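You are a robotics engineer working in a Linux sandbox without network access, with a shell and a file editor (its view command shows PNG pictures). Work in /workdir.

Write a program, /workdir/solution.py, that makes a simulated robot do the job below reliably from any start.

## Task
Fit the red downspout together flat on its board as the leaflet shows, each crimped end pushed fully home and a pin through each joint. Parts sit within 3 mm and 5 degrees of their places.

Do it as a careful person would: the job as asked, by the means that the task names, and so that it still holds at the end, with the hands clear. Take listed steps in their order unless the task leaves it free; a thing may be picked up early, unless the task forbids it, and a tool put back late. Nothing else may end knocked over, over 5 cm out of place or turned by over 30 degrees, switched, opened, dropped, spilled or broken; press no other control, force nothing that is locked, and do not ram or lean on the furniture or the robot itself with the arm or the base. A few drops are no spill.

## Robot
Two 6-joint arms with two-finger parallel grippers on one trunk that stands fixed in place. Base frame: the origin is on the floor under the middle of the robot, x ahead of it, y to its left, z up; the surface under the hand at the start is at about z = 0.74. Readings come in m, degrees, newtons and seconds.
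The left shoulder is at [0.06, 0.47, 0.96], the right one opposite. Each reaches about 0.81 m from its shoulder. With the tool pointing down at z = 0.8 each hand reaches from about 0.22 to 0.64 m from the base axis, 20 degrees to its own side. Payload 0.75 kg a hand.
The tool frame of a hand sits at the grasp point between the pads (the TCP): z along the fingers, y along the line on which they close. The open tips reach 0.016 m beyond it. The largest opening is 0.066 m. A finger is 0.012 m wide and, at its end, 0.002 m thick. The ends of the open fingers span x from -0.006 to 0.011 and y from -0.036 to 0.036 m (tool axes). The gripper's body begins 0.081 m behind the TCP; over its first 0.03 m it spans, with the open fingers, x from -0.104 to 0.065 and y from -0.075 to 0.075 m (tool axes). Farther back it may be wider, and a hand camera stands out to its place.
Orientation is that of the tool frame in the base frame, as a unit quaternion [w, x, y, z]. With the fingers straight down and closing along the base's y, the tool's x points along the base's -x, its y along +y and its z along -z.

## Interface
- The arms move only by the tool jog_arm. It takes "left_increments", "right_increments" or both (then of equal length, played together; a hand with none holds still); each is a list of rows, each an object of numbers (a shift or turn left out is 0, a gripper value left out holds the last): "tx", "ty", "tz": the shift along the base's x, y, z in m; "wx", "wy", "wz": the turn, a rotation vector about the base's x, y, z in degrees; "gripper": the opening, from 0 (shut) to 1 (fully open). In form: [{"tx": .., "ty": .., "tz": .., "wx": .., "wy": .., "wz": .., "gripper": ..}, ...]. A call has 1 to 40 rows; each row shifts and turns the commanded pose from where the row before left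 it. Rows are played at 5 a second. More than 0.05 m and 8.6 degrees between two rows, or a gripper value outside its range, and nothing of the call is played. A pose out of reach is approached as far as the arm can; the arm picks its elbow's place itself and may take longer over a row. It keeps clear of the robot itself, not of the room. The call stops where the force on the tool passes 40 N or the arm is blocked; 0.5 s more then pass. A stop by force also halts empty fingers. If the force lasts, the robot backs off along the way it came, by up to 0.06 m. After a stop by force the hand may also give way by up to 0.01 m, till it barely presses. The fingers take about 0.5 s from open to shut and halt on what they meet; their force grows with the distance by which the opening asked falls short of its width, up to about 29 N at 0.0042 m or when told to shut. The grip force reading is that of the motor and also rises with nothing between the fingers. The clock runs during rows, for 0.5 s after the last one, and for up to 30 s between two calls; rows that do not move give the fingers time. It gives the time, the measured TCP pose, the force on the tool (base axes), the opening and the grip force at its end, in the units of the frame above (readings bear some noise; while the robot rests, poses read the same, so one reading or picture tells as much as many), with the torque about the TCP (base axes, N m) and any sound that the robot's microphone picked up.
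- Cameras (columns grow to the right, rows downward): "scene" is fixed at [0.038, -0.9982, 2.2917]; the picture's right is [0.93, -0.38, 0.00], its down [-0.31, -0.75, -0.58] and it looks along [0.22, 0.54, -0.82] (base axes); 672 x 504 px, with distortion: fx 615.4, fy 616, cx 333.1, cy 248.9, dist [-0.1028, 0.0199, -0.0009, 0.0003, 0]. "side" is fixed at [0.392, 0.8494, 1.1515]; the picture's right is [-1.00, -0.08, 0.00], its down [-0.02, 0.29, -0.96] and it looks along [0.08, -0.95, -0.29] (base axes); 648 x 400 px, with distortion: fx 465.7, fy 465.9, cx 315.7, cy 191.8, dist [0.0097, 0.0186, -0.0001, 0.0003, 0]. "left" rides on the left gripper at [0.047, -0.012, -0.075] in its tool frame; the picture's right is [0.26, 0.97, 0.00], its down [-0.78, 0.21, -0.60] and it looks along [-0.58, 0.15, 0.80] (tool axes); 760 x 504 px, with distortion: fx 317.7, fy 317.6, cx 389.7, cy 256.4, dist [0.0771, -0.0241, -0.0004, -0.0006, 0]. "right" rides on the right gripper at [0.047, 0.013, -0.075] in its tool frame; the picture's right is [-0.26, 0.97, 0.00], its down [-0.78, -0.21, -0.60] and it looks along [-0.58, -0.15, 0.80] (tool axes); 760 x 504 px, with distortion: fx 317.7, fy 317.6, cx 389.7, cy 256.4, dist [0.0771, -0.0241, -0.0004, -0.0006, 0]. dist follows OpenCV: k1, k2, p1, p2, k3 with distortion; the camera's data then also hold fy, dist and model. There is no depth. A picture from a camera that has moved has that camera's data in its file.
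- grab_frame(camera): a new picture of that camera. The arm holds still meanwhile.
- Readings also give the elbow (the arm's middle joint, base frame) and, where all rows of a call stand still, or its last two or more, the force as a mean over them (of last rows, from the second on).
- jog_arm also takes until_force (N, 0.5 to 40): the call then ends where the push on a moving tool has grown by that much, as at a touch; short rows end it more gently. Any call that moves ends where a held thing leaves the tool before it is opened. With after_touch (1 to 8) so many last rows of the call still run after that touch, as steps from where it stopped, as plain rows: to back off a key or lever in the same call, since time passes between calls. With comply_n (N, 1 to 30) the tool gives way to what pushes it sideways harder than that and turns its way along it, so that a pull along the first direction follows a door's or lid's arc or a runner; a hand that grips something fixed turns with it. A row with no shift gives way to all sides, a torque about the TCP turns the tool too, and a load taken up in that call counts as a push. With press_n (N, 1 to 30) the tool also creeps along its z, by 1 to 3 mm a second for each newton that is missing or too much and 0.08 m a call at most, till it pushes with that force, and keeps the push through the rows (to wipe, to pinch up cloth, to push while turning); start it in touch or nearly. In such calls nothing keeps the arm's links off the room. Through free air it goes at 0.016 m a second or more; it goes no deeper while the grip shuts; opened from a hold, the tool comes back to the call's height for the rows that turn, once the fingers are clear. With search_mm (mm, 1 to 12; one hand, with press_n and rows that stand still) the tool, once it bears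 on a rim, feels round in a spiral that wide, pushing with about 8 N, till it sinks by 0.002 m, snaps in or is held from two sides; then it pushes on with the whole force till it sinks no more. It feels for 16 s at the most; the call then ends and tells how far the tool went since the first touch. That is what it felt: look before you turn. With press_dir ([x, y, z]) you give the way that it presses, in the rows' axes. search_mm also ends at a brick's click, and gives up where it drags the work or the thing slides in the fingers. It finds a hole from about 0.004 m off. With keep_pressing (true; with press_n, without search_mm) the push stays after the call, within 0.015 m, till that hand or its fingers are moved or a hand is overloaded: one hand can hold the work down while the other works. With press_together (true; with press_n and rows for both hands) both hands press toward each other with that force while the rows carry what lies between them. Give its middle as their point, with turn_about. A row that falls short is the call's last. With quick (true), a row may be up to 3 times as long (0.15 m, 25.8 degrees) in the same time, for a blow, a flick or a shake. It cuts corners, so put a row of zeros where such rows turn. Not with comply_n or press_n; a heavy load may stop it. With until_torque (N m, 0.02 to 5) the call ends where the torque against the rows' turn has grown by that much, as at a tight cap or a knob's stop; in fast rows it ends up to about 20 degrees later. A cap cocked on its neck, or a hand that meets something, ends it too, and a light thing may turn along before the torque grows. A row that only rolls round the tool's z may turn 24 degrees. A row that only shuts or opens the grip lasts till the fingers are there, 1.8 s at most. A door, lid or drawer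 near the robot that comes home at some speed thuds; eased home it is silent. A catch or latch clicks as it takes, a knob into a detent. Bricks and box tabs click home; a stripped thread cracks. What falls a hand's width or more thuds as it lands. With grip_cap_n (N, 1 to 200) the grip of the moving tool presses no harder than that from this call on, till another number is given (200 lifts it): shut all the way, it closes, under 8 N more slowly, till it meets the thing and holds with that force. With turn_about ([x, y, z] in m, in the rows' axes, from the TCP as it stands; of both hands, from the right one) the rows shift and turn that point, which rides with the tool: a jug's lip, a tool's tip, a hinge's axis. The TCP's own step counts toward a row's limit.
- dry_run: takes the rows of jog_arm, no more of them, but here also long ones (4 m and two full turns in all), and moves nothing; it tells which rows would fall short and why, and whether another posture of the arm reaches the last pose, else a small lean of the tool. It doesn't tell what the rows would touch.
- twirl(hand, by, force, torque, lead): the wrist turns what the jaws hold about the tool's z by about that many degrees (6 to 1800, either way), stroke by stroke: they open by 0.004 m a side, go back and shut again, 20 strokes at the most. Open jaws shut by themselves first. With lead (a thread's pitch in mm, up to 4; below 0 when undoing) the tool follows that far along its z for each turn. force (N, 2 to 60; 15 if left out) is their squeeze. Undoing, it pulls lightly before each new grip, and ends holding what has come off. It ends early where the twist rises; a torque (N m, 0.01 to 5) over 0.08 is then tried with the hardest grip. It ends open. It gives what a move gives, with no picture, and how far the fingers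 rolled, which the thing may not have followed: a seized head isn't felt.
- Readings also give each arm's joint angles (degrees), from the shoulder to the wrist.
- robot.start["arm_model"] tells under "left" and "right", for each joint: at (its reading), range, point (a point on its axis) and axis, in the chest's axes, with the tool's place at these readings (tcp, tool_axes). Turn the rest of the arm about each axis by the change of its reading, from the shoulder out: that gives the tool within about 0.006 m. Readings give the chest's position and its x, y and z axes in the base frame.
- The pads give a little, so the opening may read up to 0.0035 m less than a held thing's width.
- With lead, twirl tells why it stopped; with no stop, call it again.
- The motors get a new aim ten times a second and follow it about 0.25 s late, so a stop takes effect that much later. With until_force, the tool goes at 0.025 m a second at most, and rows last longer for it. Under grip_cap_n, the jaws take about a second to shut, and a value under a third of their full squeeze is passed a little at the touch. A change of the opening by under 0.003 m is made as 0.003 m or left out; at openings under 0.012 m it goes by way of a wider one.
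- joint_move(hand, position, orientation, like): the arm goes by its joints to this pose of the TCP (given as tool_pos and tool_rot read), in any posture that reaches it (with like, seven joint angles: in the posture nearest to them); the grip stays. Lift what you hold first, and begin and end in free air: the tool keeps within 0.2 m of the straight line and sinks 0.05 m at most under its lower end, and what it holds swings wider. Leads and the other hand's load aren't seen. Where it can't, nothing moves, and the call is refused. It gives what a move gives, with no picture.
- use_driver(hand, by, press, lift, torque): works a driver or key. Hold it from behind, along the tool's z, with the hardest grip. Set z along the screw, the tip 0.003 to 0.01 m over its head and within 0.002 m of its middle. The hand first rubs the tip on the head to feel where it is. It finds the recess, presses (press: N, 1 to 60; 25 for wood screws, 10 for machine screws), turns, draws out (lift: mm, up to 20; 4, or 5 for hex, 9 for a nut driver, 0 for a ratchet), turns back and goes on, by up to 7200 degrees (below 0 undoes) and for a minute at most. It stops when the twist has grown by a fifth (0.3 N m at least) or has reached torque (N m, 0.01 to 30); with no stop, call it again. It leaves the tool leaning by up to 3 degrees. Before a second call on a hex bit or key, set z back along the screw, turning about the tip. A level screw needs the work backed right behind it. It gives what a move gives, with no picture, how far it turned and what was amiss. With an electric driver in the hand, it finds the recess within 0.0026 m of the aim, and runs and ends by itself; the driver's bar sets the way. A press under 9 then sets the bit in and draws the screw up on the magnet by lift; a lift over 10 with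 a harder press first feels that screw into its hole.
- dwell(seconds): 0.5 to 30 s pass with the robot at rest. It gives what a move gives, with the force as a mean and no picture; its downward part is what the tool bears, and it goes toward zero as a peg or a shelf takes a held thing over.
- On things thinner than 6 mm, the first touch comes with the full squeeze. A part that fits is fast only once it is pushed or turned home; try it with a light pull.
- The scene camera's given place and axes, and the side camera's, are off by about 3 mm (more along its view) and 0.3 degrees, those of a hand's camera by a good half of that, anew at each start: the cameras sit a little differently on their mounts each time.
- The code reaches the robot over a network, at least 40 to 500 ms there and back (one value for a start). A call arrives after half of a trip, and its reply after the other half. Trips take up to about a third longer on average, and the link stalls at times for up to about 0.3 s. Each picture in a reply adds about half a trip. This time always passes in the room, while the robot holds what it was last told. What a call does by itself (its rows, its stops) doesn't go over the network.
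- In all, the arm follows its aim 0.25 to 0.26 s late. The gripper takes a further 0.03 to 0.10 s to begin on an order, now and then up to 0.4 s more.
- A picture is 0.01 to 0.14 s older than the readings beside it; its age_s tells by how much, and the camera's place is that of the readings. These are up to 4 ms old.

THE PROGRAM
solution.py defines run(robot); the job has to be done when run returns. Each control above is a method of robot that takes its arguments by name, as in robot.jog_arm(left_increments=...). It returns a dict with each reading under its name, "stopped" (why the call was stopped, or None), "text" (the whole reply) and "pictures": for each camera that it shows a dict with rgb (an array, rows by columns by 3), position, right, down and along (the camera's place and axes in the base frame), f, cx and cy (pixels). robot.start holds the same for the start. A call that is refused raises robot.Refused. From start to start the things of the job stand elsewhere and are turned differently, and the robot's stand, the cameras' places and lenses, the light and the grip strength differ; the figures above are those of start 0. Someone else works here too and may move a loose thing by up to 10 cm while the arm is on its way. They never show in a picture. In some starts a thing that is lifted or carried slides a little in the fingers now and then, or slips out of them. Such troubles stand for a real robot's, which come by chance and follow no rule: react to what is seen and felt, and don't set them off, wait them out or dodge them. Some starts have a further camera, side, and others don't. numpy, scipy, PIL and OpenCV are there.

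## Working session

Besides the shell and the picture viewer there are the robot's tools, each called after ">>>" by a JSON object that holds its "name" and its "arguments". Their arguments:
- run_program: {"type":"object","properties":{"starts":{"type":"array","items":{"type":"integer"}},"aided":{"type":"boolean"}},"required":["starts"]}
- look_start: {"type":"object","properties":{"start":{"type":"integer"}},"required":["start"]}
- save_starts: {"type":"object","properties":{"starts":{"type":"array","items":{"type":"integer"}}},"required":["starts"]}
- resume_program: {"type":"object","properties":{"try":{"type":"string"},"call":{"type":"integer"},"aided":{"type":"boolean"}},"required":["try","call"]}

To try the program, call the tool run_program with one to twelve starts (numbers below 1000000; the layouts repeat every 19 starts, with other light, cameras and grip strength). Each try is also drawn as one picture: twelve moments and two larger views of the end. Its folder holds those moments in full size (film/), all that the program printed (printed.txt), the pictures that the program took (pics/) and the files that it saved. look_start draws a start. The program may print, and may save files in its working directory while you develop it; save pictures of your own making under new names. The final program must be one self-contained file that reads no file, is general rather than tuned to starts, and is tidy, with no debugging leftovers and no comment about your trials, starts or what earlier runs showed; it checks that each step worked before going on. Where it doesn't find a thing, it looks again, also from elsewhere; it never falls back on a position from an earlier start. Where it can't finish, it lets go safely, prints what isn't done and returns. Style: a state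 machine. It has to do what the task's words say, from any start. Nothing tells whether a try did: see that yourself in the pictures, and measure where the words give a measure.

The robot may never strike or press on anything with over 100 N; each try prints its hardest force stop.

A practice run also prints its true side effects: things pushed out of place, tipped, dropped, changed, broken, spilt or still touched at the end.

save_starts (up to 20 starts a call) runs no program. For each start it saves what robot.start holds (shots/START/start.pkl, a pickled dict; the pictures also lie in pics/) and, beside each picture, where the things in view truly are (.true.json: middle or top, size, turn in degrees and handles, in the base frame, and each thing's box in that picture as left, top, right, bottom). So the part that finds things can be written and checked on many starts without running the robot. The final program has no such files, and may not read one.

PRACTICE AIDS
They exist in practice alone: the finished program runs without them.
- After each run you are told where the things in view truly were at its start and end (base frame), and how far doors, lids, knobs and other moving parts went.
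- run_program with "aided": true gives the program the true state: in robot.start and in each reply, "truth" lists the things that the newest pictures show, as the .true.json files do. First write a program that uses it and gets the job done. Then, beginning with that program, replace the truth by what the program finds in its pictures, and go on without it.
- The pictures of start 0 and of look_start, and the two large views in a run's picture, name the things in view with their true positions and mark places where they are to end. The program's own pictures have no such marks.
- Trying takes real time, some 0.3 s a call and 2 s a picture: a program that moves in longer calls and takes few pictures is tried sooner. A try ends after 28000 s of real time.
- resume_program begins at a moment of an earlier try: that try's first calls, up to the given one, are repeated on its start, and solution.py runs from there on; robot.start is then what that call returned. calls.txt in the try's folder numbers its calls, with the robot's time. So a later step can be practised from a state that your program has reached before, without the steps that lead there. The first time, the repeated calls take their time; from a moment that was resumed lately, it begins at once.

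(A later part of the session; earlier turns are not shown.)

>>> {"name": "run_program", "arguments": {"starts": [100,101,102,103,104,105,106,107,108,109], "aided": true}}

```text
start 100: the program ran to its end; ended at 860 s after 385 calls; force stops 0; side effects: none; picture: runs/028_start100/film.png
truly, at the start (base frame, m): red elbow middle [0.384, 0.283, 0.792], turned 143.0 degrees; short red pipe middle [0.492, -0.14, 0.792], turned -108.0 degrees; red elbow middle [0.583, 0.294, 0.792], turned -15.0 degrees; long red pipe middle [0.635, -0.089, 0.792], turned -90.0 degrees; red elbow middle [0.599, -0.41, 0.792], turned -90.0 degrees; medium red pipe middle [0.454, -0.367, 0.792], turned -61.0 degrees; sheet pin middle [0.497, 0.139, 0.758], turned -32.0 degrees; sheet pin middle [0.458, 0.122, 0.758], turned 96.0 degrees; sheet pin middle [0.573, -0.005, 0.758], turned 11.0 degrees; sheet pin middle [0.498, 0.043, 0.758], turned -112.0 degrees; sheet pin middle [0.397, 0.08, 0.758], turned -178.0 degrees; downspout kit board middle [0.5, -0.05, 0.755], turned -90.0 degrees
truly, at the end (base frame, m): red elbow middle [0.384, 0.283, 0.792], turned 143.0 degrees; short red pipe middle [0.478, -0.122, 0.792], turned -40.0 degrees; red elbow middle [0.611, 0.029, 0.792], turned -15.0 degrees; long red pipe middle [0.637, -0.11, 0.792], turned -90.0 degrees; red elbow middle [0.599, -0.41, 0.792], turned -90.0 degrees; medium red pipe middle [0.454, -0.367, 0.792], turned -61.0 degrees; sheet pin middle [0.431, 0.034, 0.758], turned -10.0 degrees; sheet pin middle [0.505, 0.226, 0.758], turned 171.0 degrees; sheet pin middle [0.573, -0.005, 0.758], turned 11.0 degrees; sheet pin middle [0.49, 0.0, 0.759], turned -90.0 degrees; sheet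 pin middle [0.361, 0.051, 0.758], turned -89.0 degrees; downspout kit board middle [0.5, -0.05, 0.755], turned -90.0 degrees; orange crew t-shirt middle [0.833, -0.352, 0.784], its own corners (two of the hem, then the upper outer ends) [[0.927, -0.344, 0.743], [0.823, -0.371, 0.742], [0.914, -0.223, 0.752], [0.902, -0.412, 0.741]], the middle of its top edge [0.723, -0.32, 0.744], 12% lying open
829s] PUSH A left lean25 tw0 tilt0 w57/66 lift0.0 cost5.0 [  0.555   0.095 344.664]->[  0.556   0.078 344.429]
     seen 206 A[ 1.3 -0.  -1.7] moved[ 0.2  0.4 -0.8]
     held 212 [2.5 0.  5.7] [-0.1 -0.8  0. ] 0.0564
220 [914s] MEASURE 
     seen 228 A[ 1.  -0.5 -0.8] moved[ 0. -0. -0.] L[ 0.3  0.6 -0.2] moved[ 0.   0.  -0.1]
     seam A L [-0.5  0.8  0.6] gap 0.2
228 [946s] CARRY p left lean0 tw0 tilt0 w13/28 lift0.028 cost0.0 [  0.396   0.081 273.   ]->[  0.357   0.049 360.   ]
     seen 232 p[ 1.9  0.8 -1.6] moved[ 0.9  1.  -3. ]
     held 238 [2.1 0.  0.1] [ 0.2 -0.6 -0. ] 0.0116
     seen 246 p[ 1.6 -0.9 -0.6] moved[-0.2 -2.   0. ]
246 [1003s] CARRY S right lean0 tw0 tilt0 w57/66 lift0.028 cost0.1 [  0.505  -0.099 251.442]->[  0.443  -0.095 320.   ]
     seen 249 S[ 1.2 -0.1  0.2] moved[ 0.1 -0.8  0.4]
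     held 255 [ 2.   0.  -1.3] [-0.3 -0.5  0. ] 0.0559
     seen 268 S[ 1.6  0.1 -1. ] moved[-0.   0.  -0.1]
268 [1067s] CARRY S left lean53 tw0 tilt0 w57/66 lift0.028 cost1.4 [  0.44   -0.095 318.574]->[  0.452   0.107 343.738]
     seen 272 S[ 1.6  0.1 -1. ] moved[0. 0. 0.]
  !! TROUBLE 272 the short pipe is not where it was
272 [1085s] RECOVER 
272 [1085s] SURVEY 
  located True B[-1.2  0.6  0.4] S[ 1.5  0.6 -1.5] A[ 1.  -1.  -0.2] L[-0.1  0.7 -0.4] C[-0.9  0.3  0.6] M[ 0.9  1.  -1. ] p[0.6 1.3 0.4] p[-0.3 -0.2 -1.6] p[ 2.3 -0.3  0.4] p[ 0.3 -0.3 -1.6] p[ 0.3 -0.1 -3.6]
319 [1224s] MEASURE 
     seen 325 A[ 1.2 -0.6 -1. ] moved[ 0.  0. -0.] L[ 0.2  0.5 -0.2] moved[-0. -0.  0.]
     seam A L [-1.   0.9  0.8] gap 0.2
325 [1247s] CARRY S left lean53 tw0 tilt0 w57/66 lift0.028 cost1.4 [  0.44   -0.094 318.044]->[  0.452   0.107 343.561]
     seen 328 S[ 1.5  0.6 -1.5] moved[0. 0. 0.]
  !! TROUBLE 328 the short pipe is not where it was
328 [1262s] RECOVER 
328 [1262s] SURVEY 
  located True B[-1.1  0.6  0.5] S[ 1.7  0.3 -1.4] A[ 1.  -1.1 -0.1] L[ 0.1  0.7 -0.4] C[-1.   0.3  0.7] M[ 1.1  1.  -1. ] p[0.7 0.7 0.4] p[-0.3 -0.2 -1.6] p[ 0.3 -0.3 -1.6] p[ 2.3 -0.3  0.4] p[ 0.3 -0.1 -3.6]
375 [1392s] MEASURE 
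     seen 381 A[ 1.2 -0.7 -1. ] moved[ 0.   0.1 -0.1] L[ 0.3  0.5 -0.3] moved[ 0. -0. -0.]
     seam A L [-1.1  0.9  0.8] gap 0.2
381 [1417s] CARRY S left lean53 tw0 tilt0 w57/66 lift0.028 cost1.4 [  0.44   -0.095 318.194]->[  0.452   0.107 343.545]
     seen 384 S[ 1.7  0.3 -1.4] moved[0. 0. 0.]
  !! TROUBLE 384 the short pipe is not where it was
TRUE seams [ 1.1 -0.3  0. ] [-90.7 206.8  25. ] [146.5 355.3 102. ] [163.8  -1.4   0. ] [ 106.7 -172.3  104. ]

start 101: the program ran to its end; ended at 658 s after 294 calls; force stops 0; side effects: none; picture: runs/028_start101/film.png
truly, at the start (base frame, m): red elbow middle [0.389, 0.452, 0.792], turned -165.0 degrees; short red pipe middle [0.45, 0.02, 0.792], turned -168.0 degrees; red elbow middle [0.581, 0.455, 0.792], turned -15.0 degrees; long red pipe middle [0.632, 0.072, 0.792], turned -90.0 degrees; red elbow middle [0.596, -0.249, 0.792], turned -90.0 degrees; medium red pipe middle [0.394, -0.237, 0.792], turned -23.0 degrees; sheet pin middle [0.408, 0.199, 0.758], turned -104.0 degrees; sheet pin middle [0.568, 0.003, 0.759], turned 136.0 degrees; sheet pin middle [0.572, -0.027, 0.758], turned 44.0 degrees; sheet pin middle [0.43, 0.263, 0.758], turned -109.0 degrees; sheet pin middle [0.491, 0.13, 0.758], turned 152.0 degrees; downspout kit board middle [0.497, 0.111, 0.755], turned -90.0 degrees
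truly, at the end (base frame, m): red elbow middle [0.389, 0.452, 0.792], turned -165.0 degrees; short red pipe middle [0.45, 0.02, 0.792], turned -168.0 degrees; red elbow middle [0.612, 0.186, 0.792], turned -17.0 degrees; long red pipe middle [0.631, 0.046, 0.792], turned -93.0 degrees; red elbow middle [0.596, -0.249, 0.792], turned -90.0 degrees; medium red pipe middle [0.394, -0.237, 0.792], turned -23.0 degrees; sheet pin middle [0.408, 0.199, 0.758], turned -104.0 degrees; sheet pin middle [0.568, 0.003, 0.759], turned 136.0 degrees; sheet pin middle [0.572, -0.027, 0.758], turned 44.0 degrees; sheet pin middle [0.364, 0.236, 0.758], turned -91.0 degrees; sheet pin middle [0.491, 0.13, 0.758], turned 152.0 degrees; downspout kit board middle [0.497, 0.111, 0.755], turned -90.0 degrees
0.8  0. ] moved[-0.  -0.   0.1] L[-22.9  -0.6   0.5] moved[-0.  0. -0.]
  !! TROUBLE 108 the crimp has not gone into the long pipe
     seam A L [-0.8 -1.4 -1.5] gap nan
108 [517s] RECOVER 
108 [517s] SURVEY 
  located True B[ 0.2 -0.9  0.7] S[-0.3  0.9 -0.2] A[ 0.9 -0.8  0.4] L[ 0.2  2.1 -0.6] C[ 0.2  0.7 -0.3] M[ 1.2  0.1 -0.6] p[0.  1.2 0.3] p[ 1.2 -1.   0.3] p[-0.6  0.8  1.3] p[-1.3  0.   0.3] p[ 0.7 -0.3 -1.7]
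155 [666s] MEASURE 
     seen 161 A[ 1.2 -0.6  0.1] moved[-0. -0.  0.] L[ 1.1  2.4 -0.9] moved[ 0.  0. -0.]
     seam A L [23.6  0.2 -3. ] gap 23.6
161 [689s] PUSH A left lean0 tw0 tilt0 w57/66 lift0.0 cost4.5 [  0.544   0.27  345.83 ]->[  0.549   0.25  342.786]
     seen 163 A[ 0.4 -0.5 -0.4] moved[-0.8  0.1 -0.6]
     held 167 [ 1.1 -0.   1.8] [-0.2 -0.2  0. ] 0.0563
175 [740s] MEASURE 
     seen 181 A[ 1.1 -1.7 -0.6] moved[ 0. -0.  0.] L[ 1.   1.4 -0.1] moved[ 0.  0. -0.]
     seam A L [-0.4  1.1 -0.5] gap 0.1
181 [760s] CARRY S left lean0 tw0 tilt0 w57/66 lift0.028 cost0.4 [  0.489   0.038 192.453]->[  0.444   0.28  343.075]
     seen 183 S[-0.3  0.9 -0.2] moved[0. 0. 0.]
  !! TROUBLE 183 the short pipe is not where it was
183 [777s] RECOVER 
183 [777s] SURVEY 
  located True B[ 0.2 -0.9  0.7] S[-0.3  0.9 -0.3] A[ 0.6 -1.5  0.2] L[-0.2  0.8  0. ] C[ 0.4  0.5 -0.5] M[ 1.   0.  -0.6] p[0.3 0.6 0.3] p[ 1.2 -0.6  0.3] p[-0.6  0.8  1.3] p[-1.3  0.   0.3] p[ 0.7 -0.3  1.3]
230 [953s] MEASURE 
     seen 236 A[ 1.  -1.6 -0.7] moved[-0.  0.  0.] L[ 0.8  1.1 -0.2] moved[ 0.  0. -0.]
     seam A L [-0.7  1.  -0.5] gap 0.1
236 [982s] CARRY S left lean0 tw0 tilt0 w57/66 lift0.028 cost0.4 [  0.489   0.038 192.412]->[  0.444   0.28  342.991]
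     seen 238 S[-0.3  0.9 -0.3] moved[0. 0. 0.]
  !! TROUBLE 238 the short pipe is not where it was
238 [996s] RECOVER 
238 [996s] SURVEY 
  located True B[ 0.2 -1.   0.8] S[-0.3  0.8 -0.2] A[ 0.7 -1.7  0.1] L[-0.1  0.8  0. ] C[ 0.3  0.7 -0.4] M[ 1.  -0.1 -0.6] p[0.6 0.8 0.3] p[ 1.2 -0.6  0.3] p[-0.6  0.8  1.3] p[-1.3  0.   0.3] p[ 1.  -0.4  1.3]
285 [1152s] MEASURE 
     seen 291 A[ 0.9 -1.6 -0.7] moved[ 0. -0.  0.] L[ 0.9  1.1 -0.1] moved[ 0.  0. -0.]
     seam A L [-0.5  1.  -0.5] gap 0.0
291 [1177s] CARRY S left lean0 tw0 tilt0 w57/66 lift0.028 cost0.4 [  0.489   0.038 192.524]->[  0.444   0.28  343.032]
     seen 293 S[-0.3  0.8 -0.2] moved[0. 0. 0.]
  !! TROUBLE 293 the short pipe is not where it was
TRUE seams [ 1.3 -0.7 -1. ] [-174.7 -192.3  151. ] [382.9 135.2 -78. ] [158.4  13.6   3. ] [ 207.5 -132.6  142. ]

start 102: the program ran to its end; ended at 1643 s after 849 calls; force stops 0; side effects: none; picture: runs/028_start102/film.png
truly, at the start (base frame, m): red elbow middle [0.335, 0.324, 0.792], turned -146.0 degrees; short red pipe middle [0.423, 0.067, 0.792], turned -36.0 degrees; red elbow middle [0.534, 0.343, 0.792], turned -15.0 degrees; long red pipe middle [0.585, -0.039, 0.792], turned -90.0 degrees; red elbow middle [0.549, -0.36, 0.792], turned -90.0 degrees; medium red pipe middle [0.382, -0.315, 0.792], turned 96.0 degrees; sheet pin middle [0.535, 0.123, 0.758], turned -48.0 degrees; sheet pin middle [0.412, -0.049, 0.758], turned 12.0 degrees; sheet pin middle [0.571, -0.162, 0.758], turned 81.0 degrees; sheet pin middle [0.373, -0.061, 0.758], turned 140.0 degrees; sheet pin middle [0.38, -0.019, 0.758], turned -171.0 degrees; downspout kit board middle [0.45, 0.0, 0.755], turned -90.0 degrees
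truly, at the end (base frame, m): red elbow middle [0.426, 0.186, 0.792], turned -91.0 degrees; short red pipe middle [0.503, 0.137, 0.792], turned -17.0 degrees; red elbow middle [0.577, 0.078, 0.792], turned -16.0 degrees; long red pipe middle [0.599, -0.06, 0.792], turned -91.0 degrees; red elbow middle [0.561, -0.197, 0.792], turned -90.0 degrees; medium red pipe middle [0.461, -0.249, 0.792], turned -165.0 degrees; sheet pin middle [0.601, 0.024, 0.838], turned 78.0 degrees; sheet pin middle [0.514, -0.235, 0.838], turned 128.0 degrees; sheet pin middle [0.597, -0.147, 0.838], turned 89.0 degrees; sheet pin middle [0.47, 0.147, 0.838], turned 167.0 degrees; sheet pin middle [0.538, 0.126, 0.838], turned 51.0 degrees
6 -17.6] [  1.3  -0.5 -17.6] [  1.4  -0.3 -17.4] [  1.4  -0.3 -17.4]
     standing [[1]]
725 [2301s] MEASURE 
     seen 732 B[0.9 0.3 1.4] moved[ 0.   0.  -0.1] S[ 0.4 -0.8  0.2] moved[ 0.  -0.   0.1]
     seam B S [ 0.8 -0.3 -0.3] gap 2.3
732 [2321s] PUSH B left lean12 tw0 tilt0 w57/66 lift0.0 cost3.3 [  0.391   0.247 268.566]->[  0.392   0.247 268.314]
     seen 734 B[ 0.6 -1.3  0.9] moved[-0.4 -1.5 -0.5]
     held 738 [0.4 1.6 0.8] [ 0.1 -0.2  0. ] 0.0561
743 [2366s] MEASURE 
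     seen 749 B[ 1.5 -0.   1.1] moved[0. 0. 0.] S[ 0.5  0.1 -0.3] moved[ 0. -0.  0.]
     seam B S [ 0.   0.3 -0.4] gap 0.9
749 [2381s] CARRY p right lean0 tw0 tilt0 w13/28 lift0.028 cost0.4 [  0.375  -0.062 228.   ]->[  0.381  -0.103 160.   ]
     seen 752 p[-1.1  0.6 -1.1] moved[-1.4  0.1  0. ]
     held 757 [ 1.5 -0.   0. ] [0.1 0.  0. ] 0.0116
     seen 765 p[-2.3  0.1  1.9] moved[-1.7 -1.7  2. ]
765 [2429s] PIN S right lean35 tw0 [  0.383  -0.102 162.   ]
     seen 767 p[-0.3  0.4  1.9] moved[2.  0.2 0. ]
     held 772 [-2. -0.  0.] [-0.6  0.3 -0. ] 0.0116
       sink 781 True tip [26.4 -0.1 28.5] aim [-0.7 -0.5] [-0.3 -0.5  2.7] [ 0.4 -0.2 -6.2] [ -0.9   1.5 -13.8] [ -0.2   1.6 -14.1]
     standing [[1]]
785 [2495s] MEASURE 
     seen 792 C[-4.  -0.8  2.6] moved[ 0.1  0.1 -0.1] M[-0.6  0.8 -0.6] moved[ 0. -0.  0.]
     seam M C [ 4.4 -0.8 -1.2] gap 4.4
792 [2514s] PUSH M right lean0 tw0 tilt0 w57/66 lift0.0 cost0.1 [  0.519  -0.236 193.532]->[  0.523  -0.236 194.741]
     seen 794 M[-0.5  0.7 -0.6] moved[ 0.1 -0.1  0. ]
     held 799 [-0.7 -0.   1.9] [0.1 0.2 0. ] 0.0561
804 [2560s] MEASURE 
     seen 810 C[-4.2 -0.7  2.5] moved[-0.2  0.1  0. ] M[-0.5  0.6 -0.9] moved[-0.  0. -0.]
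     seam M C [ 4.5 -0.5 -1.4] gap 4.5
810 [2576s] MEASURE 
     seen 816 L[ 0.9 -1.2  0.3] moved[-0. -0.  0.] C[-2.8 -1.1  1.6] moved[ 0.1  0.  -0.1]
     seam C L [-3.3  0.3  1.4] gap -3.3
816 [2593s] PIN M right lean30 tw0 [  0.412  -0.059 102.   ]
     seen 819 p[ 0.5 -1.2  0.9] moved[ 0.9 -0.6  0. ]
     held 822 [ 0.3 -0.  -0. ] [-0.1 -0.2  0. ] 0.0116
       sink 832 True tip [25.9 -0.  25.3] aim [-0.2  0.3] [ 0.6 -0.4  6.5] [-0.5 -0.2 -0.8] [-0.2 -0.9 -8.7] [  1.4   0.2 -13.6] [  1.6   0.3 -13.6]
     standing [[]]
836 [2673s] INSPECT 
     seen 842
     standing [[1, 1], [1, 1]]
     seen 847
     standing [[1, 1], [1, 1], [1, 1]]
847 [2705s] LEAVE 
Done: all five joints are pushed home and pinned.
TRUE seams [-0.3 -1.8  0. ] [1.2 0.7 1. ] [-0.4  1.2 -1. ] [ 0.8 -0.1  1. ] [ 2.1 -1.9  0. ]

start 103: the program ran to its end; ended at 1369 s after 607 calls; force stops 0; side effects: none; picture: runs/028_start103/film.png
truly, at the start (base frame, m): red elbow middle [0.407, 0.292, 0.792], turned -19.0 degrees; short red pipe middle [0.461, -0.189, 0.792], turned 103.0 degrees; red elbow middle [0.584, 0.293, 0.792], turned -15.0 degrees; long red pipe middle [0.635, -0.089, 0.792], turned -90.0 degrees; red elbow middle [0.599, -0.41, 0.792], turned -90.0 degrees; medium red pipe middle [0.358, -0.433, 0.792], turned 122.0 degrees; sheet pin middle [0.568, -0.009, 0.758], turned -173.0 degrees; sheet pin middle [0.56, -0.1, 0.758], turned 101.0 degrees; sheet pin middle [0.385, -0.055, 0.758], turned -6.0 degrees; sheet pin middle [0.534, 0.121, 0.758], turned -165.0 degrees; sheet pin middle [0.421, -0.044, 0.758], turned 113.0 degrees; downspout kit board middle [0.5, -0.05, 0.755], turned -90.0 degrees
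truly, at the end (base frame, m): red elbow middle [0.538, 0.152, 0.792], turned -100.0 degrees; short red pipe middle [0.608, 0.09, 0.792], turned -27.0 degrees; red elbow middle [0.667, 0.017, 0.792], turned -29.0 degrees; long red pipe middle [0.656, -0.125, 0.792], turned -105.0 degrees; red elbow middle [0.599, -0.41, 0.792], turned -90.0 degrees; medium red pipe middle [0.358, -0.433, 0.792], turned 122.0 degrees; sheet pin middle [0.575, -0.008, 0.759], turned -173.0 degrees; sheet pin middle [0.561, -0.108, 0.759], turned 101.0 degrees; sheet pin middle [0.392, -0.056, 0.759], turned -6.0 degrees; sheet pin middle [0.611, 0.25, 0.758], turned -152.0 degrees; sheet pin middle [0.418, -0.037, 0.759], turned 113.0 degrees; downspout kit board middle [0.5, -0.05, 0.755], turned -90.0 degrees; downspout leaflet middle [0.842, 0.026, 0.873], turned -83.0 degrees
1
441 [1560s] MEASURE 
     seen 447 B[0.7 0.7 0.7] moved[-0.  0.  0.] S[ 0.7  0.7 -0.4] moved[-0. -0. -0.]
     seam B S [37.8 -0.4 -0.1] gap 37.8
447 [1571s] PUSH B left lean12 tw0 tilt0 w57/66 lift0.0 cost2.1 [   0.482    0.249 -101.417]->[  0.516   0.232 258.503]
     seen 449 B[ 0.3 -0.3  0.5] moved[-0.4 -1.  -0.2]
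     held 455 [-0.1 -0.3  0.3] [-0.1 -0.  -0. ] 0.0561
467 [1630s] MEASURE 
     seen 473 B[0.4 0.3 1.4] moved[ 0.   0.  -0.1] S[ 0.9  0.6 -1. ] moved[ 0.  -0.   0.1]
     seam B S [ 1.3 -0.8  0.6] gap 2.5
473 [1646s] PUSH B left lean12 tw0 tilt0 w57/66 lift0.0 cost3.3 [  0.518   0.23  259.285]->[  0.518   0.228 259.907]
     seen 475 B[ 0.1 -0.9  0.8] moved[-0.3 -1.2 -0.5]
     held 481 [0.3 1.2 0.6] [ 0.5 -0.1 -0. ] 0.0561
487 [1692s] MEASURE 
     seen 493 B[0.4 1.1 1.5] moved[-0. -0.  0.] S[ 1.1 -0.1 -0.5] moved[ 0.  0. -0.]
     seam B S [-0.4 -0.8 -1. ] gap 1.0
493 [1710s] MEASURE 
     seen 499 S[ 0.9 -0.2 -0.7] moved[ 0.  -0.   0.2] A[ 0.4 -0.2 -0.2] moved[ 0.1  0.  -0. ]
     seam S A [ 2.3  1.3 -1.5] gap 1.9
499 [1727s] MEASURE 
     seen 511 A[ 0.2  0.2 -0.2] moved[-0.   0.1 -0.5] L[-1.5 -0.   0.3] moved[ 0.   0.1 -0.2]
     seam A L [-0.6 -0.1 -2.4] gap 0.6
511 [1769s] PUSH S left lean25 tw0 tilt0 w57/66 lift0.0 cost3.4 [  0.568   0.117 334.22 ]->[  0.571   0.12  332.684]
     seen 513 S[ 0.9 -0.  -0.4] moved[-0.1  0.2  0.4]
     held 516 [ 0.   0.  -1.5] [-0.1  0.4 -0. ] 0.0559
520 [1797s] MEASURE 
     seen 526 S[ 0.2  0.2 -1.1] moved[-0.  -0.   0.2] A[ 0.5 -0.6 -0.5] moved[ 0.  0. -0.]
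     seam S A [ 1.   1.2 -1.3] gap 0.5
526 [1812s] CARRY p left lean48 tw0 tilt0 w13/28 lift0.028 cost1.8 [  0.564   0.233 261.   ]->[  0.613   0.262 300.   ]
     seen 530 p[ 2.7  1.  -1.9] moved[ 3.7  1.  -3. ]
530 [1825s] CARRY p left lean48 tw0 tilt0 w13/28 lift0.028 cost2.4 [  0.565   0.23  258.   ]->[  0.613   0.262 300.   ]
     seen 532 p[ 3.   0.2 -1.9] moved[ 0.4 -0.7  0. ]
     held 538 [ 0.7 -0.  -0. ] [ 0.3 -0.  -0. ] 0.0117
     seen 547 p[ 1.8 -0.5  1.1] moved[0. 0. 0.]
  !! TROUBLE 547 a pin is not where it was
547 [1866s] RECOVER 
547 [1866s] SURVEY 
  located True B[-0.   1.5  0. ] S[ 0.2  0.2 -1.4] A[ 0.5 -0.8  0.3] L[-0.8 -0.2  0.4] C[0.2 1.3 0.3] M[-1.8 -0.8  0.2] p[-0.6  0.1  0.1] p[ 0.4 -0.3 -0.9] p[ 1.9 -0.1  1.1] p[-2.4  0.1  0.1] p[1.  0.2 1.1]
595 [1998s] MEASURE 
  !! TROUBLE 606 the second elbow is not where it was
TRUE seams [ 2.5 -0.8 -1. ] [ 0.8  0.6 -2. ] [ 1.8  1.4 -2. ] [146.6  37.2  15. ] [179.6  -0.4 -73. ]

start 104: the program ran to its end; ended at 1561 s after 728 calls; force stops 0; side effects: none; picture: runs/028_start104/film.png
truly, at the start (base frame, m): red elbow middle [0.346, 0.36, 0.792], turned -90.0 degrees; short red pipe middle [0.302, 0.247, 0.792], turned -175.0 degrees; red elbow middle [0.534, 0.343, 0.792], turned -15.0 degrees; long red pipe middle [0.585, -0.039, 0.792], turned -90.0 degrees; red elbow middle [0.549, -0.36, 0.792], turned -90.0 degrees; medium red pipe middle [0.385, -0.401, 0.792], turned 87.0 degrees; sheet pin middle [0.41, 0.256, 0.758], turned -44.0 degrees; sheet pin middle [0.45, 0.147, 0.758], turned 61.0 degrees; sheet pin middle [0.349, -0.167, 0.758], turned 157.0 degrees; sheet pin middle [0.343, -0.033, 0.758], turned -144.0 degrees; sheet pin middle [0.411, 0.062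, 0.758], turned -178.0 degrees; downspout kit board middle [0.45, 0.0, 0.755], turned -90.0 degrees
truly, at the end (base frame, m): red elbow middle [0.42, 0.197, 0.792], turned -92.0 degrees; short red pipe middle [0.497, 0.147, 0.792], turned -17.0 degrees; red elbow middle [0.569, 0.087, 0.792], turned -17.0 degrees; long red pipe middle [0.587, -0.053, 0.792], turned -93.0 degrees; red elbow middle [0.542, -0.188, 0.792], turned -94.0 degrees; medium red pipe middle [0.441, -0.234, 0.792], turned -168.0 degrees; sheet pin middle [0.591, 0.031, 0.838], turned 98.0 degrees; sheet pin middle [0.532, 0.136, 0.838], turned 17.0 degrees; sheet pin middle [0.581, -0.14, 0.838], turned -172.0 degrees; sheet pin middle [0.465, 0.157, 0.838], turned -165.0 degrees; sheet pin middle [0.494, -0.223, 0.838], turned -22.0 degrees
0.3 -0.5 -0.5] moved[-0.  -0.4  0.3]
     held 570 [-0.2 -0.  -0.6] [-0.1 -0.1  0. ] 0.056
574 [2068s] MEASURE 
     seen 580 S[ 1.2 -0.8  0.6] moved[ 0.  0. -0.] A[ 0.5 -0.3 -0.6] moved[ 0.  0. -0.]
     seam S A [ 0.4  1.  -1.1] gap 0.3
580 [2082s] PIN A left lean35 tw0 [ 0.461  0.071 39.   ]
     seen 584 p[ 0.3 -0.7 -1.3] moved[-0.3 -0.   0. ]
     held 589 [-1.7 -0.   0. ] [-0.4  0.1 -0. ] 0.0119
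       sink 600 True tip [26.7 -0.1 28.8] aim [-1.1 -0. ] [-0.   0.5  4.8] [1.1 1.4 1.3] [-1.1  1.  -2.9] [-3.   2.7 -9.7] [ -1.8   0.1 -12.9]
     standing [[1]]
604 [2170s] MEASURE 
     seen 611 B[0.9 1.8 0.2] moved[-0.1  0.1 -0.2] S[ 1.4  0.4 -1. ] moved[-0.  -0.   0.1]
     seam B S [-0.1  0.9 -2.2] gap 0.7
611 [2184s] CARRY p right lean-37 tw0 tilt-0 w13/28 lift0.028 cost1.6 [  0.347  -0.027 306.   ]->[  0.387  -0.053 320.   ]
     seen 614 p[2.1 0.5 0.7] moved[0.4 0.2 0. ]
     held 617 [-0.1 -0.  -0. ] [0.4 0.2 0. ] 0.0119
     seen 626 p[ 2.9  0.7 -2.3] moved[-0.  -0.3 -2. ]
626 [2228s] PIN S right lean35 tw0 [  0.386  -0.054 318.   ]
     seen 628 p[ 1.1 -0.3  0.7] moved[-1.8 -1.   3. ]
     held 633 [-0.2 -0.  -0. ] [ 0.2 -0.1 -0. ] 0.0119
       sink 642 False tip [25.8  0.  28.3] aim [-1.1  0. ] [ 0.7 -0.2  7.6] [0.8 0.5 3.7] [-0.7  1.1  0.9] [-1.1  2.1  1.6]
       sink 655 True tip [26.   0.  28.5] aim [-0.8 -0.5] [ 0.4 -0.2  6.1] [ 0.1 -0.8 -1.1] [ 0.6 -1.5 -9.2] [  0.6  -0.5 -14.2] [  1.9  -0.1 -14.1]
     standing [[1]]
659 [2350s] MEASURE 
     seen 666 C[-0.7  0.5 -0.5] moved[ 0.  -0.   0.1] M[-0.7  0.6  0.2] moved[-0. -0. -0.]
     seam M C [0.3 0.2 1.7] gap 0.8
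666 [2370s] CARRY p left lean0 tw0 tilt0 w13/28 lift0.028 cost0.0 [  0.405   0.063 273.   ]->[  0.387   0.047 360.   ]
     seen 670 p[ 1.9  1.2 -1.3] moved[ 0.2  0.4 -3. ]
     held 676 [ 0.4 -0.   0. ] [-0.  0. -0.] 0.0117
     seen 685 p[  7.8   0.7 179.7] moved[-0.6 -7.8  0. ]
685 [2426s] PIN M right lean35 tw0 [0.387 0.039 0.   ]
     seen 689 p[  8.6   0.9 179.7] moved[-0.8 -0.2  0. ]
     held 695 [ 0.6  0.  -0. ] [ 0.5 -0.2 -0. ] 0.0119
       sink 710 True tip [25.7  0.1 28.3] aim [-0.1 -0. ] [1.6 1.4 8.3] [-0.1 -0.3  2.4] [ 0.7  0.2 -4.5] [  0.4  -0.9 -12.6] [  1.5  -0.  -14.8]
     standing [[1]]
714 [2531s] INSPECT 
     seen 720
     standing [[1, 1], [1, 1]]
     seen 726
     standing [[1, 1], [1, 1], [1, 0]]
726 [2572s] LEAVE 
Done: all five joints are pushed home and pinned.
TRUE seams [ 1.4 -1.7 -1. ] [0.2 0.3 0. ] [0.3 1.  0. ] [ 1.6 -0.1 -1. ] [ 0.  -1.6  1. ]

start 105: the program ran to its end; ended at 889 s after 400 calls; force stops 0; side effects: none; picture: runs/028_start105/film.png
truly, at the start (base frame, m): red elbow middle [0.396, 0.31, 0.792], turned -90.0 degrees; short red pipe middle [0.531, -0.014, 0.792], turned -29.0 degrees; red elbow middle [0.583, 0.294, 0.792], turned -15.0 degrees; long red pipe middle [0.635, -0.089, 0.792], turned -90.0 degrees; red elbow middle [0.599, -0.41, 0.792], turned -90.0 degrees; medium red pipe middle [0.396, -0.402, 0.792], turned -100.0 degrees; sheet pin middle [0.419, 0.154, 0.758], turned 36.0 degrees; sheet pin middle [0.475, 0.169, 0.758], turned 151.0 degrees; sheet pin middle [0.384, 0.008, 0.758], turned 70.0 degrees; sheet pin middle [0.579, -0.134, 0.758], turned 175.0 degrees; sheet pin middle [0.405, -0.129, 0.758], turned -88.0 degrees; downspout kit board middle [0.5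, -0.05, 0.755], turned -90.0 degrees
truly, at the end (base frame, m): red elbow middle [0.396, 0.31, 0.792], turned -90.0 degrees; short red pipe middle [0.539, 0.094, 0.792], turned -15.0 degrees; red elbow middle [0.642, 0.032, 0.792], turned -23.0 degrees; long red pipe middle [0.647, -0.108, 0.792], turned -98.0 degrees; red elbow middle [0.599, -0.41, 0.792], turned -90.0 degrees; medium red pipe middle [0.396, -0.402, 0.792], turned -100.0 degrees; sheet pin middle [0.361, 0.079, 0.758], turned -11.0 degrees; sheet pin middle [0.559, 0.221, 0.758], turned 170.0 degrees; sheet pin middle [0.387, 0.015, 0.759], turned 70.0 degrees; sheet pin middle [0.587, -0.134, 0.759], turned 175.0 degrees; sheet pin middle [0.405, -0.121, 0.759], turned -88.0 degrees; downspout kit board middle [0.5, -0.05, 0.755], turned -90.0 degrees; downspout leaflet middle [0.889, 0.039, 0.873], turned -105.0 degrees; orange crew t-shirt middle [0.833, -0.352, 0.784], its own corners (two of the hem, then the upper outer ends) [[0.927, -0.344, 0.743], [0.823, -0.371, 0.742], [0.914, -0.223, 0.752], [0.902, -0.412, 0.741]], the middle of its top edge [0.723, -0.32, 0.744], 12% lying open
4 -0.8] moved[ 0.  0. -0.]
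     seam A L [-0.1  0.3 -0.7] gap 0.3
170 [727s] CARRY S left lean25 tw0 tilt0 w57/66 lift0.028 cost0.9 [  0.488   0.011 330.35 ]->[  0.451   0.118 345.042]
     seen 172 S[ 0.7 -0.9  0.3] moved[-0.2 -0.5  1.1]
     held 176 [ 1.3 -0.   1.4] [-0.3 -0.3  0. ] 0.0559
185 [782s] MEASURE 
     seen 191 S[ 0.4  0.3 -0.8] moved[ 0. -0. -0.] A[ 0.4 -0.6 -0.5] moved[-0.  0. -0.]
     seam S A [38.8  3.5  0.3] gap 38.8
191 [806s] PUSH S left lean12 tw0 tilt0 w57/66 lift0.0 cost0.4 [  0.452   0.116 344.239]->[  0.49    0.108 344.58 ]
     seen 193 S[ 0.4 -0.  -0.9] moved[ 0.  -0.3 -0. ]
     held 199 [ 1.8 -0.   0.6] [ 0.5 -0.1 -0. ] 0.0559
208 [876s] MEASURE 
  !! TROUBLE 218 the hole in the second elbow is not where it should be
     seam S A [15.7  2.9  7.7] gap nan
218 [900s] RECOVER 
218 [900s] SURVEY 
  located True B[0.6 0.8 0.3] S[30.5  1.7 -6.5] A[ 1.3  0.2 -0.9] L[ 0.1  1.3 -0.6] C[ 0.2  0.8 -0.1] M[ 0.1 -0.1 -0.1] p[ 1.  -0.2  0.9] p[ 0.7  0.2 -1.1] p[-0.6 -0.6 -1.1] p[-0.5 -0.2  1.9] p[ 0.4 -0.9  0.9]
265 [1056s] MEASURE 
     seen 272 A[ 1.4  0.7 -1.8] moved[-0.  0. -0.] L[ 0.7  1.2 -0.6] moved[ 0. -0. -0.]
     seam A L [-1.4  0.6  1.1] gap 0.0
272 [1086s] CARRY p left lean0 tw0 tilt0 w13/28 lift0.028 cost0.1 [  0.511   0.202 261.   ]->[  0.56    0.227 260.   ]
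     seen 276 p[1.7 0.3 0.9] moved[0.7 0.5 0. ]
     held 282 [ 1.7 -0.   0. ] [ 0.7 -0.2 -0. ] 0.0115
     seen 289 p[2.  0.4 0.9] moved[ 0.9 -0.6  1. ]
  !! TROUBLE 289 no way was found to go on
289 [1154s] RECOVER 
289 [1154s] SURVEY 
  located True B[0.4 1.  0.2] S[15.3  3.6 -7.1] A[ 1.5  0.2 -0.9] L[-0.2  1.5 -0.7] C[ 0.5  1.  -0.3] M[ 0.2 -0.1 -0.2] p[-0.6 -0.6 -1.1] p[ 0.7  0.2 -1.1] p[1.  0.2 0.9] p[ 0.4 -0.9  0.9] p[-0.5 -0.2  1.9]
337 [1299s] MEASURE 
     seen 344 A[ 1.4  0.8 -1.7] moved[-0. -0. -0.] L[ 0.5  1.4 -0.6] moved[-0.  0. -0.]
     seam A L [-1.5  0.8  1.1] gap 0.0
  !! TROUBLE 344 no way was found to go on
344 [1335s] RECOVER 
344 [1335s] SURVEY 
  located True B[0.6 0.8 0.3] S[14.8  3.3 -6.9] A[ 1.5  0.1 -0.7] L[-0.   1.5 -0.7] C[ 0.4  1.  -0.3] M[ 0.2 -0.  -0.1] p[-0.5 -1.2  1.9] p[1.  0.2 0.9] p[ 0.7  0.2 -1.1] p[ 0.4 -0.9  0.9] p[-0.1 -0.1  1.9]
392 [1478s] MEASURE 
     seen 399 A[ 1.4  0.4 -1.8] moved[ 0.  0. -0.] L[ 0.7  1.2 -0.7] moved[-0. -0.  0.]
     seam A L [-1.7  0.8  1.1] gap 0.0
  !! TROUBLE 399 no way was found to go on
TRUE seams [ 0.  -1.8  0. ] [35.1 12.1 -8. ] [ 106.1 -145.4    0. ] [165.1  21.7   8. ] [ 125.9 -149.1   65. ]

start 106: the program ran to its end; ended at 1500 s after 709 calls; force stops 0; side effects: none; picture: runs/028_start106/film.png
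truly, at the start (base frame, m): red elbow middle [0.346, 0.41, 0.792], turned -90.0 degrees; short red pipe middle [0.346, 0.182, 0.792], turned 65.0 degrees; red elbow middle [0.533, 0.394, 0.792], turned -15.0 degrees; long red pipe middle [0.585, 0.011, 0.792], turned -90.0 degrees; red elbow middle [0.549, -0.31, 0.792], turned -90.0 degrees; medium red pipe middle [0.392, -0.312, 0.792], turned 165.0 degrees; sheet pin middle [0.467, 0.017, 0.758], turned -152.0 degrees; sheet pin middle [0.368, -0.085, 0.758], turned 12.0 degrees; sheet pin middle [0.396, 0.025, 0.758], turned 27.0 degrees; sheet pin middle [0.495, -0.02, 0.758], turned -140.0 degrees; sheet pin middle [0.513, 0.162, 0.758], turned -8.0 degrees; downspout kit board middle [0.45, 0.05, 0.755], turned -90.0 degrees
truly, at the end (base frame, m): red elbow middle [0.415, 0.242, 0.792], turned -86.0 degrees; short red pipe middle [0.497, 0.2, 0.792], turned -11.0 degrees; red elbow middle [0.575, 0.149, 0.792], turned -10.0 degrees; long red pipe middle [0.612, 0.014, 0.792], turned -85.0 degrees; red elbow middle [0.586, -0.125, 0.792], turned -86.0 degrees; medium red pipe middle [0.492, -0.183, 0.792], turned -161.0 degrees; sheet pin middle [0.532, 0.194, 0.838], turned 86.0 degrees; sheet pin middle [0.543, -0.165, 0.838], turned 67.0 degrees; sheet pin middle [0.618, -0.072, 0.838], turned 36.0 degrees; sheet pin middle [0.464, 0.207, 0.838], turned 115.0 degrees; sheet pin middle [0.605, 0.097, 0.838], turned 61.0 degrees
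.  28.2] aim [-0.5  0.9] [ 0.3 -0.5  6.1] [0.6 1.4 1.4] [-0.8 -0.8 -5. ] [ -0.4  -0.3 -13. ] [  1.2  -1.  -13.3]
     standing [[1]]
568 [2033s] MEASURE 
     seen 575 S[ 0.4 -0.6 -0.7] moved[-0. -0.  0.] A[-0.4 -1.2 -0.3] moved[ 0. -0. -0.]
     seam S A [0.7 0.6 0.4] gap 0.3
575 [2050s] PIN A left lean35 tw10 [  0.471   0.023 297.   ]
     seen 578 p[ 2.6 -0.4 -0.7] moved[ 1.2 -0.8  0. ]
     held 581 [ 3.3  0.  -0.1] [ 0.2 -0.5 -0. ] 0.0118
       sink 592 True tip [24.2  0.  27.4] aim [-0.2 -0.4] [-0.1 -0.1  4.6] [-0.5 -0.9 -1.4] [ 1.   0.2 -8.2] [  2.   -0.5 -13.7] [  3.3  -0.7 -13.7]
     standing [[1]]
596 [2125s] MEASURE 
     seen 607 B[1.1 1.9 0.2] moved[-0. -0. -0.] S[ 1.2 -0.  -1.1] moved[ 0.   0.  -0.1]
     seam B S [ 1.8 -0.2 -1.3] gap 2.7
607 [2149s] PUSH B left lean12 tw0 tilt0 w57/66 lift0.0 cost3.3 [  0.37    0.302 274.965]->[  0.374   0.303 273.639]
     seen 609 B[ 0.7  0.  -0.1] moved[-0.3 -1.9 -0.3]
     held 612 [-0.  -0.1 -0.5] [-0.1 -0.1 -0. ] 0.0562
618 [2196s] MEASURE 
     seen 624 B[0.8 0.9 0. ] moved[-0.  0.  0.] S[ 0.8 -0.2 -0.2] moved[ 0.  0. -0.]
     seam B S [-0.8  0.8 -0.3] gap 0.0
624 [2209s] PIN S left lean35 tw-10 [  0.497  -0.014 309.   ]
     seen 627 p[ 1.1 -0.8 -0.7] moved[-0.3 -0.7  0. ]
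     held 631 [ 0.8  0.  -0. ] [-0.3 -0.2  0. ] 0.0118
       sink 639 True tip [25.8 -0.  28.4] aim [-0.1 -0.4] [-0.4 -0.4  4.1] [ 0.   0.2 -4.2] [  0.6  -1.4 -11.5] [  1.9  -1.4 -13.9]
     standing [[1]]
643 [2273s] MEASURE 
     seen 651 C[-1.4  1.5  0.2] moved[-0.1  0.1  0. ] M[-1.1  1.4 -0.6] moved[-0.  0. -0.]
     seam M C [ 1.8 -0.4 -0.8] gap 0.3
651 [2294s] MEASURE 
     seen 657 L[-1.  -0.8  0.3] moved[-0.   0.1 -0.1] C[-0.2  1.1 -0.3] moved[ 0.1  0.  -0. ]
     seam C L [ 1.3  1.  -0.6] gap 1.3
657 [2314s] PIN M right lean30 tw-10 [  0.375  -0.089 102.   ]
     seen 660 p[-0.3 -1.4  0.3] moved[-0.3 -0.3  0. ]
     held 663 [ 1.7  0.  -0. ] [-0.3 -0.   0. ] 0.0118
       sink 678 False tip [24.3 -0.  24.3] aim [-0.2  0.3] [-1.1  0.7  4.5] [0.4 2.2 2.3] [1.  2.3 2.1] [1.  2.2 2.3] [2.  2.5 2.2]
       sink 691 True tip [24.3 -0.  24.3] aim [-0.2  0.3] [-0.6 -0.2  3. ] [-0.4 -0.2 -4.4] [  0.2  -0.5 -12.3] [  2.1  -0.2 -12.4]
     standing [[]]
695 [2470s] INSPECT 
     seen 701
     standing [[1, 1], [1, 1]]
     seen 707
     standing [[1, 1], [1, 1], [1, 1]]
707 [2509s] LEAVE 
Done: all five joints are pushed home and pinned.
TRUE seams [-0.2 -1.2  0. ] [-0.5  0.3  1. ] [0.6 0.7 0. ] [ 0.7 -0.3 -1. ] [-0.2 -2.   0. ]

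start 107: the program crashed; ended at 569 s after 258 calls; force stops 0; side effects: none; picture: runs/028_start107/film.png
truly, at the start (base frame, m): red elbow middle [0.346, 0.36, 0.792], turned -90.0 degrees; short red pipe middle [0.413, -0.073, 0.792], turned 164.0 degrees; red elbow middle [0.534, 0.343, 0.792], turned -15.0 degrees; long red pipe middle [0.585, -0.039, 0.792], turned -90.0 degrees; red elbow middle [0.549, -0.36, 0.792], turned -90.0 degrees; medium red pipe middle [0.377, -0.313, 0.792], turned 85.0 degrees; sheet pin middle [0.531, 0.183, 0.758], turned -167.0 degrees; sheet pin middle [0.426, 0.109, 0.758], turned 92.0 degrees; sheet pin middle [0.47, -0.144, 0.758], turned 66.0 degrees; sheet pin middle [0.305, 0.068, 0.758], turned -126.0 degrees; sheet pin middle [0.49, 0.108, 0.758], turned 67.0 degrees; downspout kit board middle [0.45, 0.0, 0.755], turned -90.0 degrees
truly, at the end (base frame, m): red elbow middle [0.346, 0.36, 0.792], turned -90.0 degrees; short red pipe middle [0.413, -0.073, 0.792], turned 164.0 degrees; red elbow middle [0.56, 0.141, 0.792], turned -15.0 degrees; long red pipe middle [0.585, -0.039, 0.792], turned -90.0 degrees; red elbow middle [0.549, -0.36, 0.792], turned -90.0 degrees; medium red pipe middle [0.377, -0.313, 0.792], turned 85.0 degrees; sheet pin middle [0.461, 0.246, 0.758], turned 171.0 degrees; sheet pin middle [0.412, 0.079, 0.758], turned -10.0 degrees; sheet pin middle [0.47, -0.144, 0.758], turned 66.0 degrees; sheet pin middle [0.305, 0.068, 0.758], turned -126.0 degrees; sheet pin middle [0.491, 0.077, 0.758], turned -69.0 degrees
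 lift0.028 cost0.4 [  0.495   0.102 156.   ]->[ 0.484  0.071 20.   ]
     seen 81 p[-1.4  0.4 -0.6] moved[-0.4  0.   0. ]
     held 85 [-0.1  0.   0. ] [0.1 0.2 0. ] 0.0116
     seen 95 p[-0.8 -1.2  0.4] moved[ 0.3 -0.3  1. ]
95 [454s] CARRY A left lean0 tw0 tilt0 w57/66 lift0.028 cost0.7 [  0.481   0.392 344.359]->[  0.505   0.188 344.361]
     seen 99 A[ 0.1 -0.2 -0.8] moved[ 0.   0.2 -0.5]
     held 105 [-0.6  0.   1. ] [0.  0.1 0. ] 0.0564
112 [502s] MEASURE 
     seen 118 A[ 0.9 -0.7 -0.7] moved[ 0.  0. -0.] L[-0.   0.5 -0.6] moved[0. 0. 0.]
  !! TROUBLE 118 the long pipe is not where it was
     seam A L [40.2  0.1  0.1] gap nan
118 [522s] RECOVER 
118 [522s] SURVEY 
  located False B[ 0.4  1.4 -0.4] S[-0.4 -0.2 -0.1] A[ 1.3 -1.3 -0.7] L[ 0.4  0.7 -0.2] C[ 0.4  0.6 -0.2] M-NONE p[-0.7 -0.  -1.6] p[2.  0.5 0.4] p[-0.8 -1.2  0.4] p[ 0.8  0.5 -2.6] p[-1.5 -0.1  0.4]
  located False B[ 0.5  1.3 -0.2] S[-0.4 -0.3  0. ] A[ 1.2 -1.2 -0.6] L[ 0.3  0.9 -0.3] C[ 0.5  0.3 -0.2] M-NONE p[-0.7 -0.  -1.6] p[2.  0.5 0.4] p[-0.8 -1.2  0.4] p[ 0.8  0.5 -2.6] p[-1.5 -0.1  0.4]
  located False B[ 0.4  1.1 -0.2] S[-0.5 -0.4  0.1] A[ 1.2 -1.  -0.6] L[ 0.2  0.8 -0.3] C[ 0.6  0.3 -0.2] M-NONE p[-0.7 -0.  -1.6] p[2.  0.5 0.4] p[-0.8 -1.2  0.4] p[ 0.8  0.5 -2.6] p[-1.5 -0.1  0.4]
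257 [989s] LEAVE 
Not done: the second elbow and the long pipe are not joined.
Not done: the short pipe and the second elbow are not joined.
Not done: the top elbow and the short pipe are not joined.
Not done: the bottom elbow and the long pipe are not joined.
Not done: the medium pipe and the bottom elbow are not joined.
Last trouble: not all parts can be found
Traceback (most recent call last):
  File "solution.py", line 1976, in run
    try: main(robot)
         ~~~~^^^^^^^
  File "solution.py", line 2059, in main
    for p,q in zip(k,j.parts): p.place=true_of(q,q.place,things(robot,j.G))
                                       ~~~~~~~^^^^^^^^^^^^^^^^^^^^^^^^^^^^^
  File "solution.py", line 1990, in true_of
    return min(c,key=lambda q:np.linalg.norm(q[:2]-place[:2]))
  File "solution.py", line 1990, in <lambda>
    return min(c,key=lambda q:np.linalg.norm(q[:2]-place[:2]))
                                                   ~~~~~^^^^
TypeError: 'NoneType' object is not subscriptable

start 108: the program ran to its end; ended at 713 s after 313 calls; force stops 0; side effects: none; picture: runs/028_start108/film.png
truly, at the start (base frame, m): red elbow middle [0.344, 0.365, 0.792], turned -89.0 degrees; short red pipe middle [0.476, -0.089, 0.792], turned 99.0 degrees; red elbow middle [0.532, 0.35, 0.792], turned -14.0 degrees; long red pipe middle [0.588, -0.031, 0.792], turned -89.0 degrees; red elbow middle [0.556, -0.353, 0.792], turned -89.0 degrees; medium red pipe middle [0.311, -0.355, 0.792], turned -71.0 degrees; sheet pin middle [0.47, 0.202, 0.758], turned 137.0 degrees; sheet pin middle [0.538, 0.239, 0.758], turned -138.0 degrees; sheet pin middle [0.507, 0.055, 0.758], turned 151.0 degrees; sheet pin middle [0.409, -0.107, 0.758], turned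 167.0 degrees; sheet pin middle [0.452, -0.009, 0.758], turned 65.0 degrees; downspout kit board middle [0.453, 0.006, 0.755], turned -89.0 degrees
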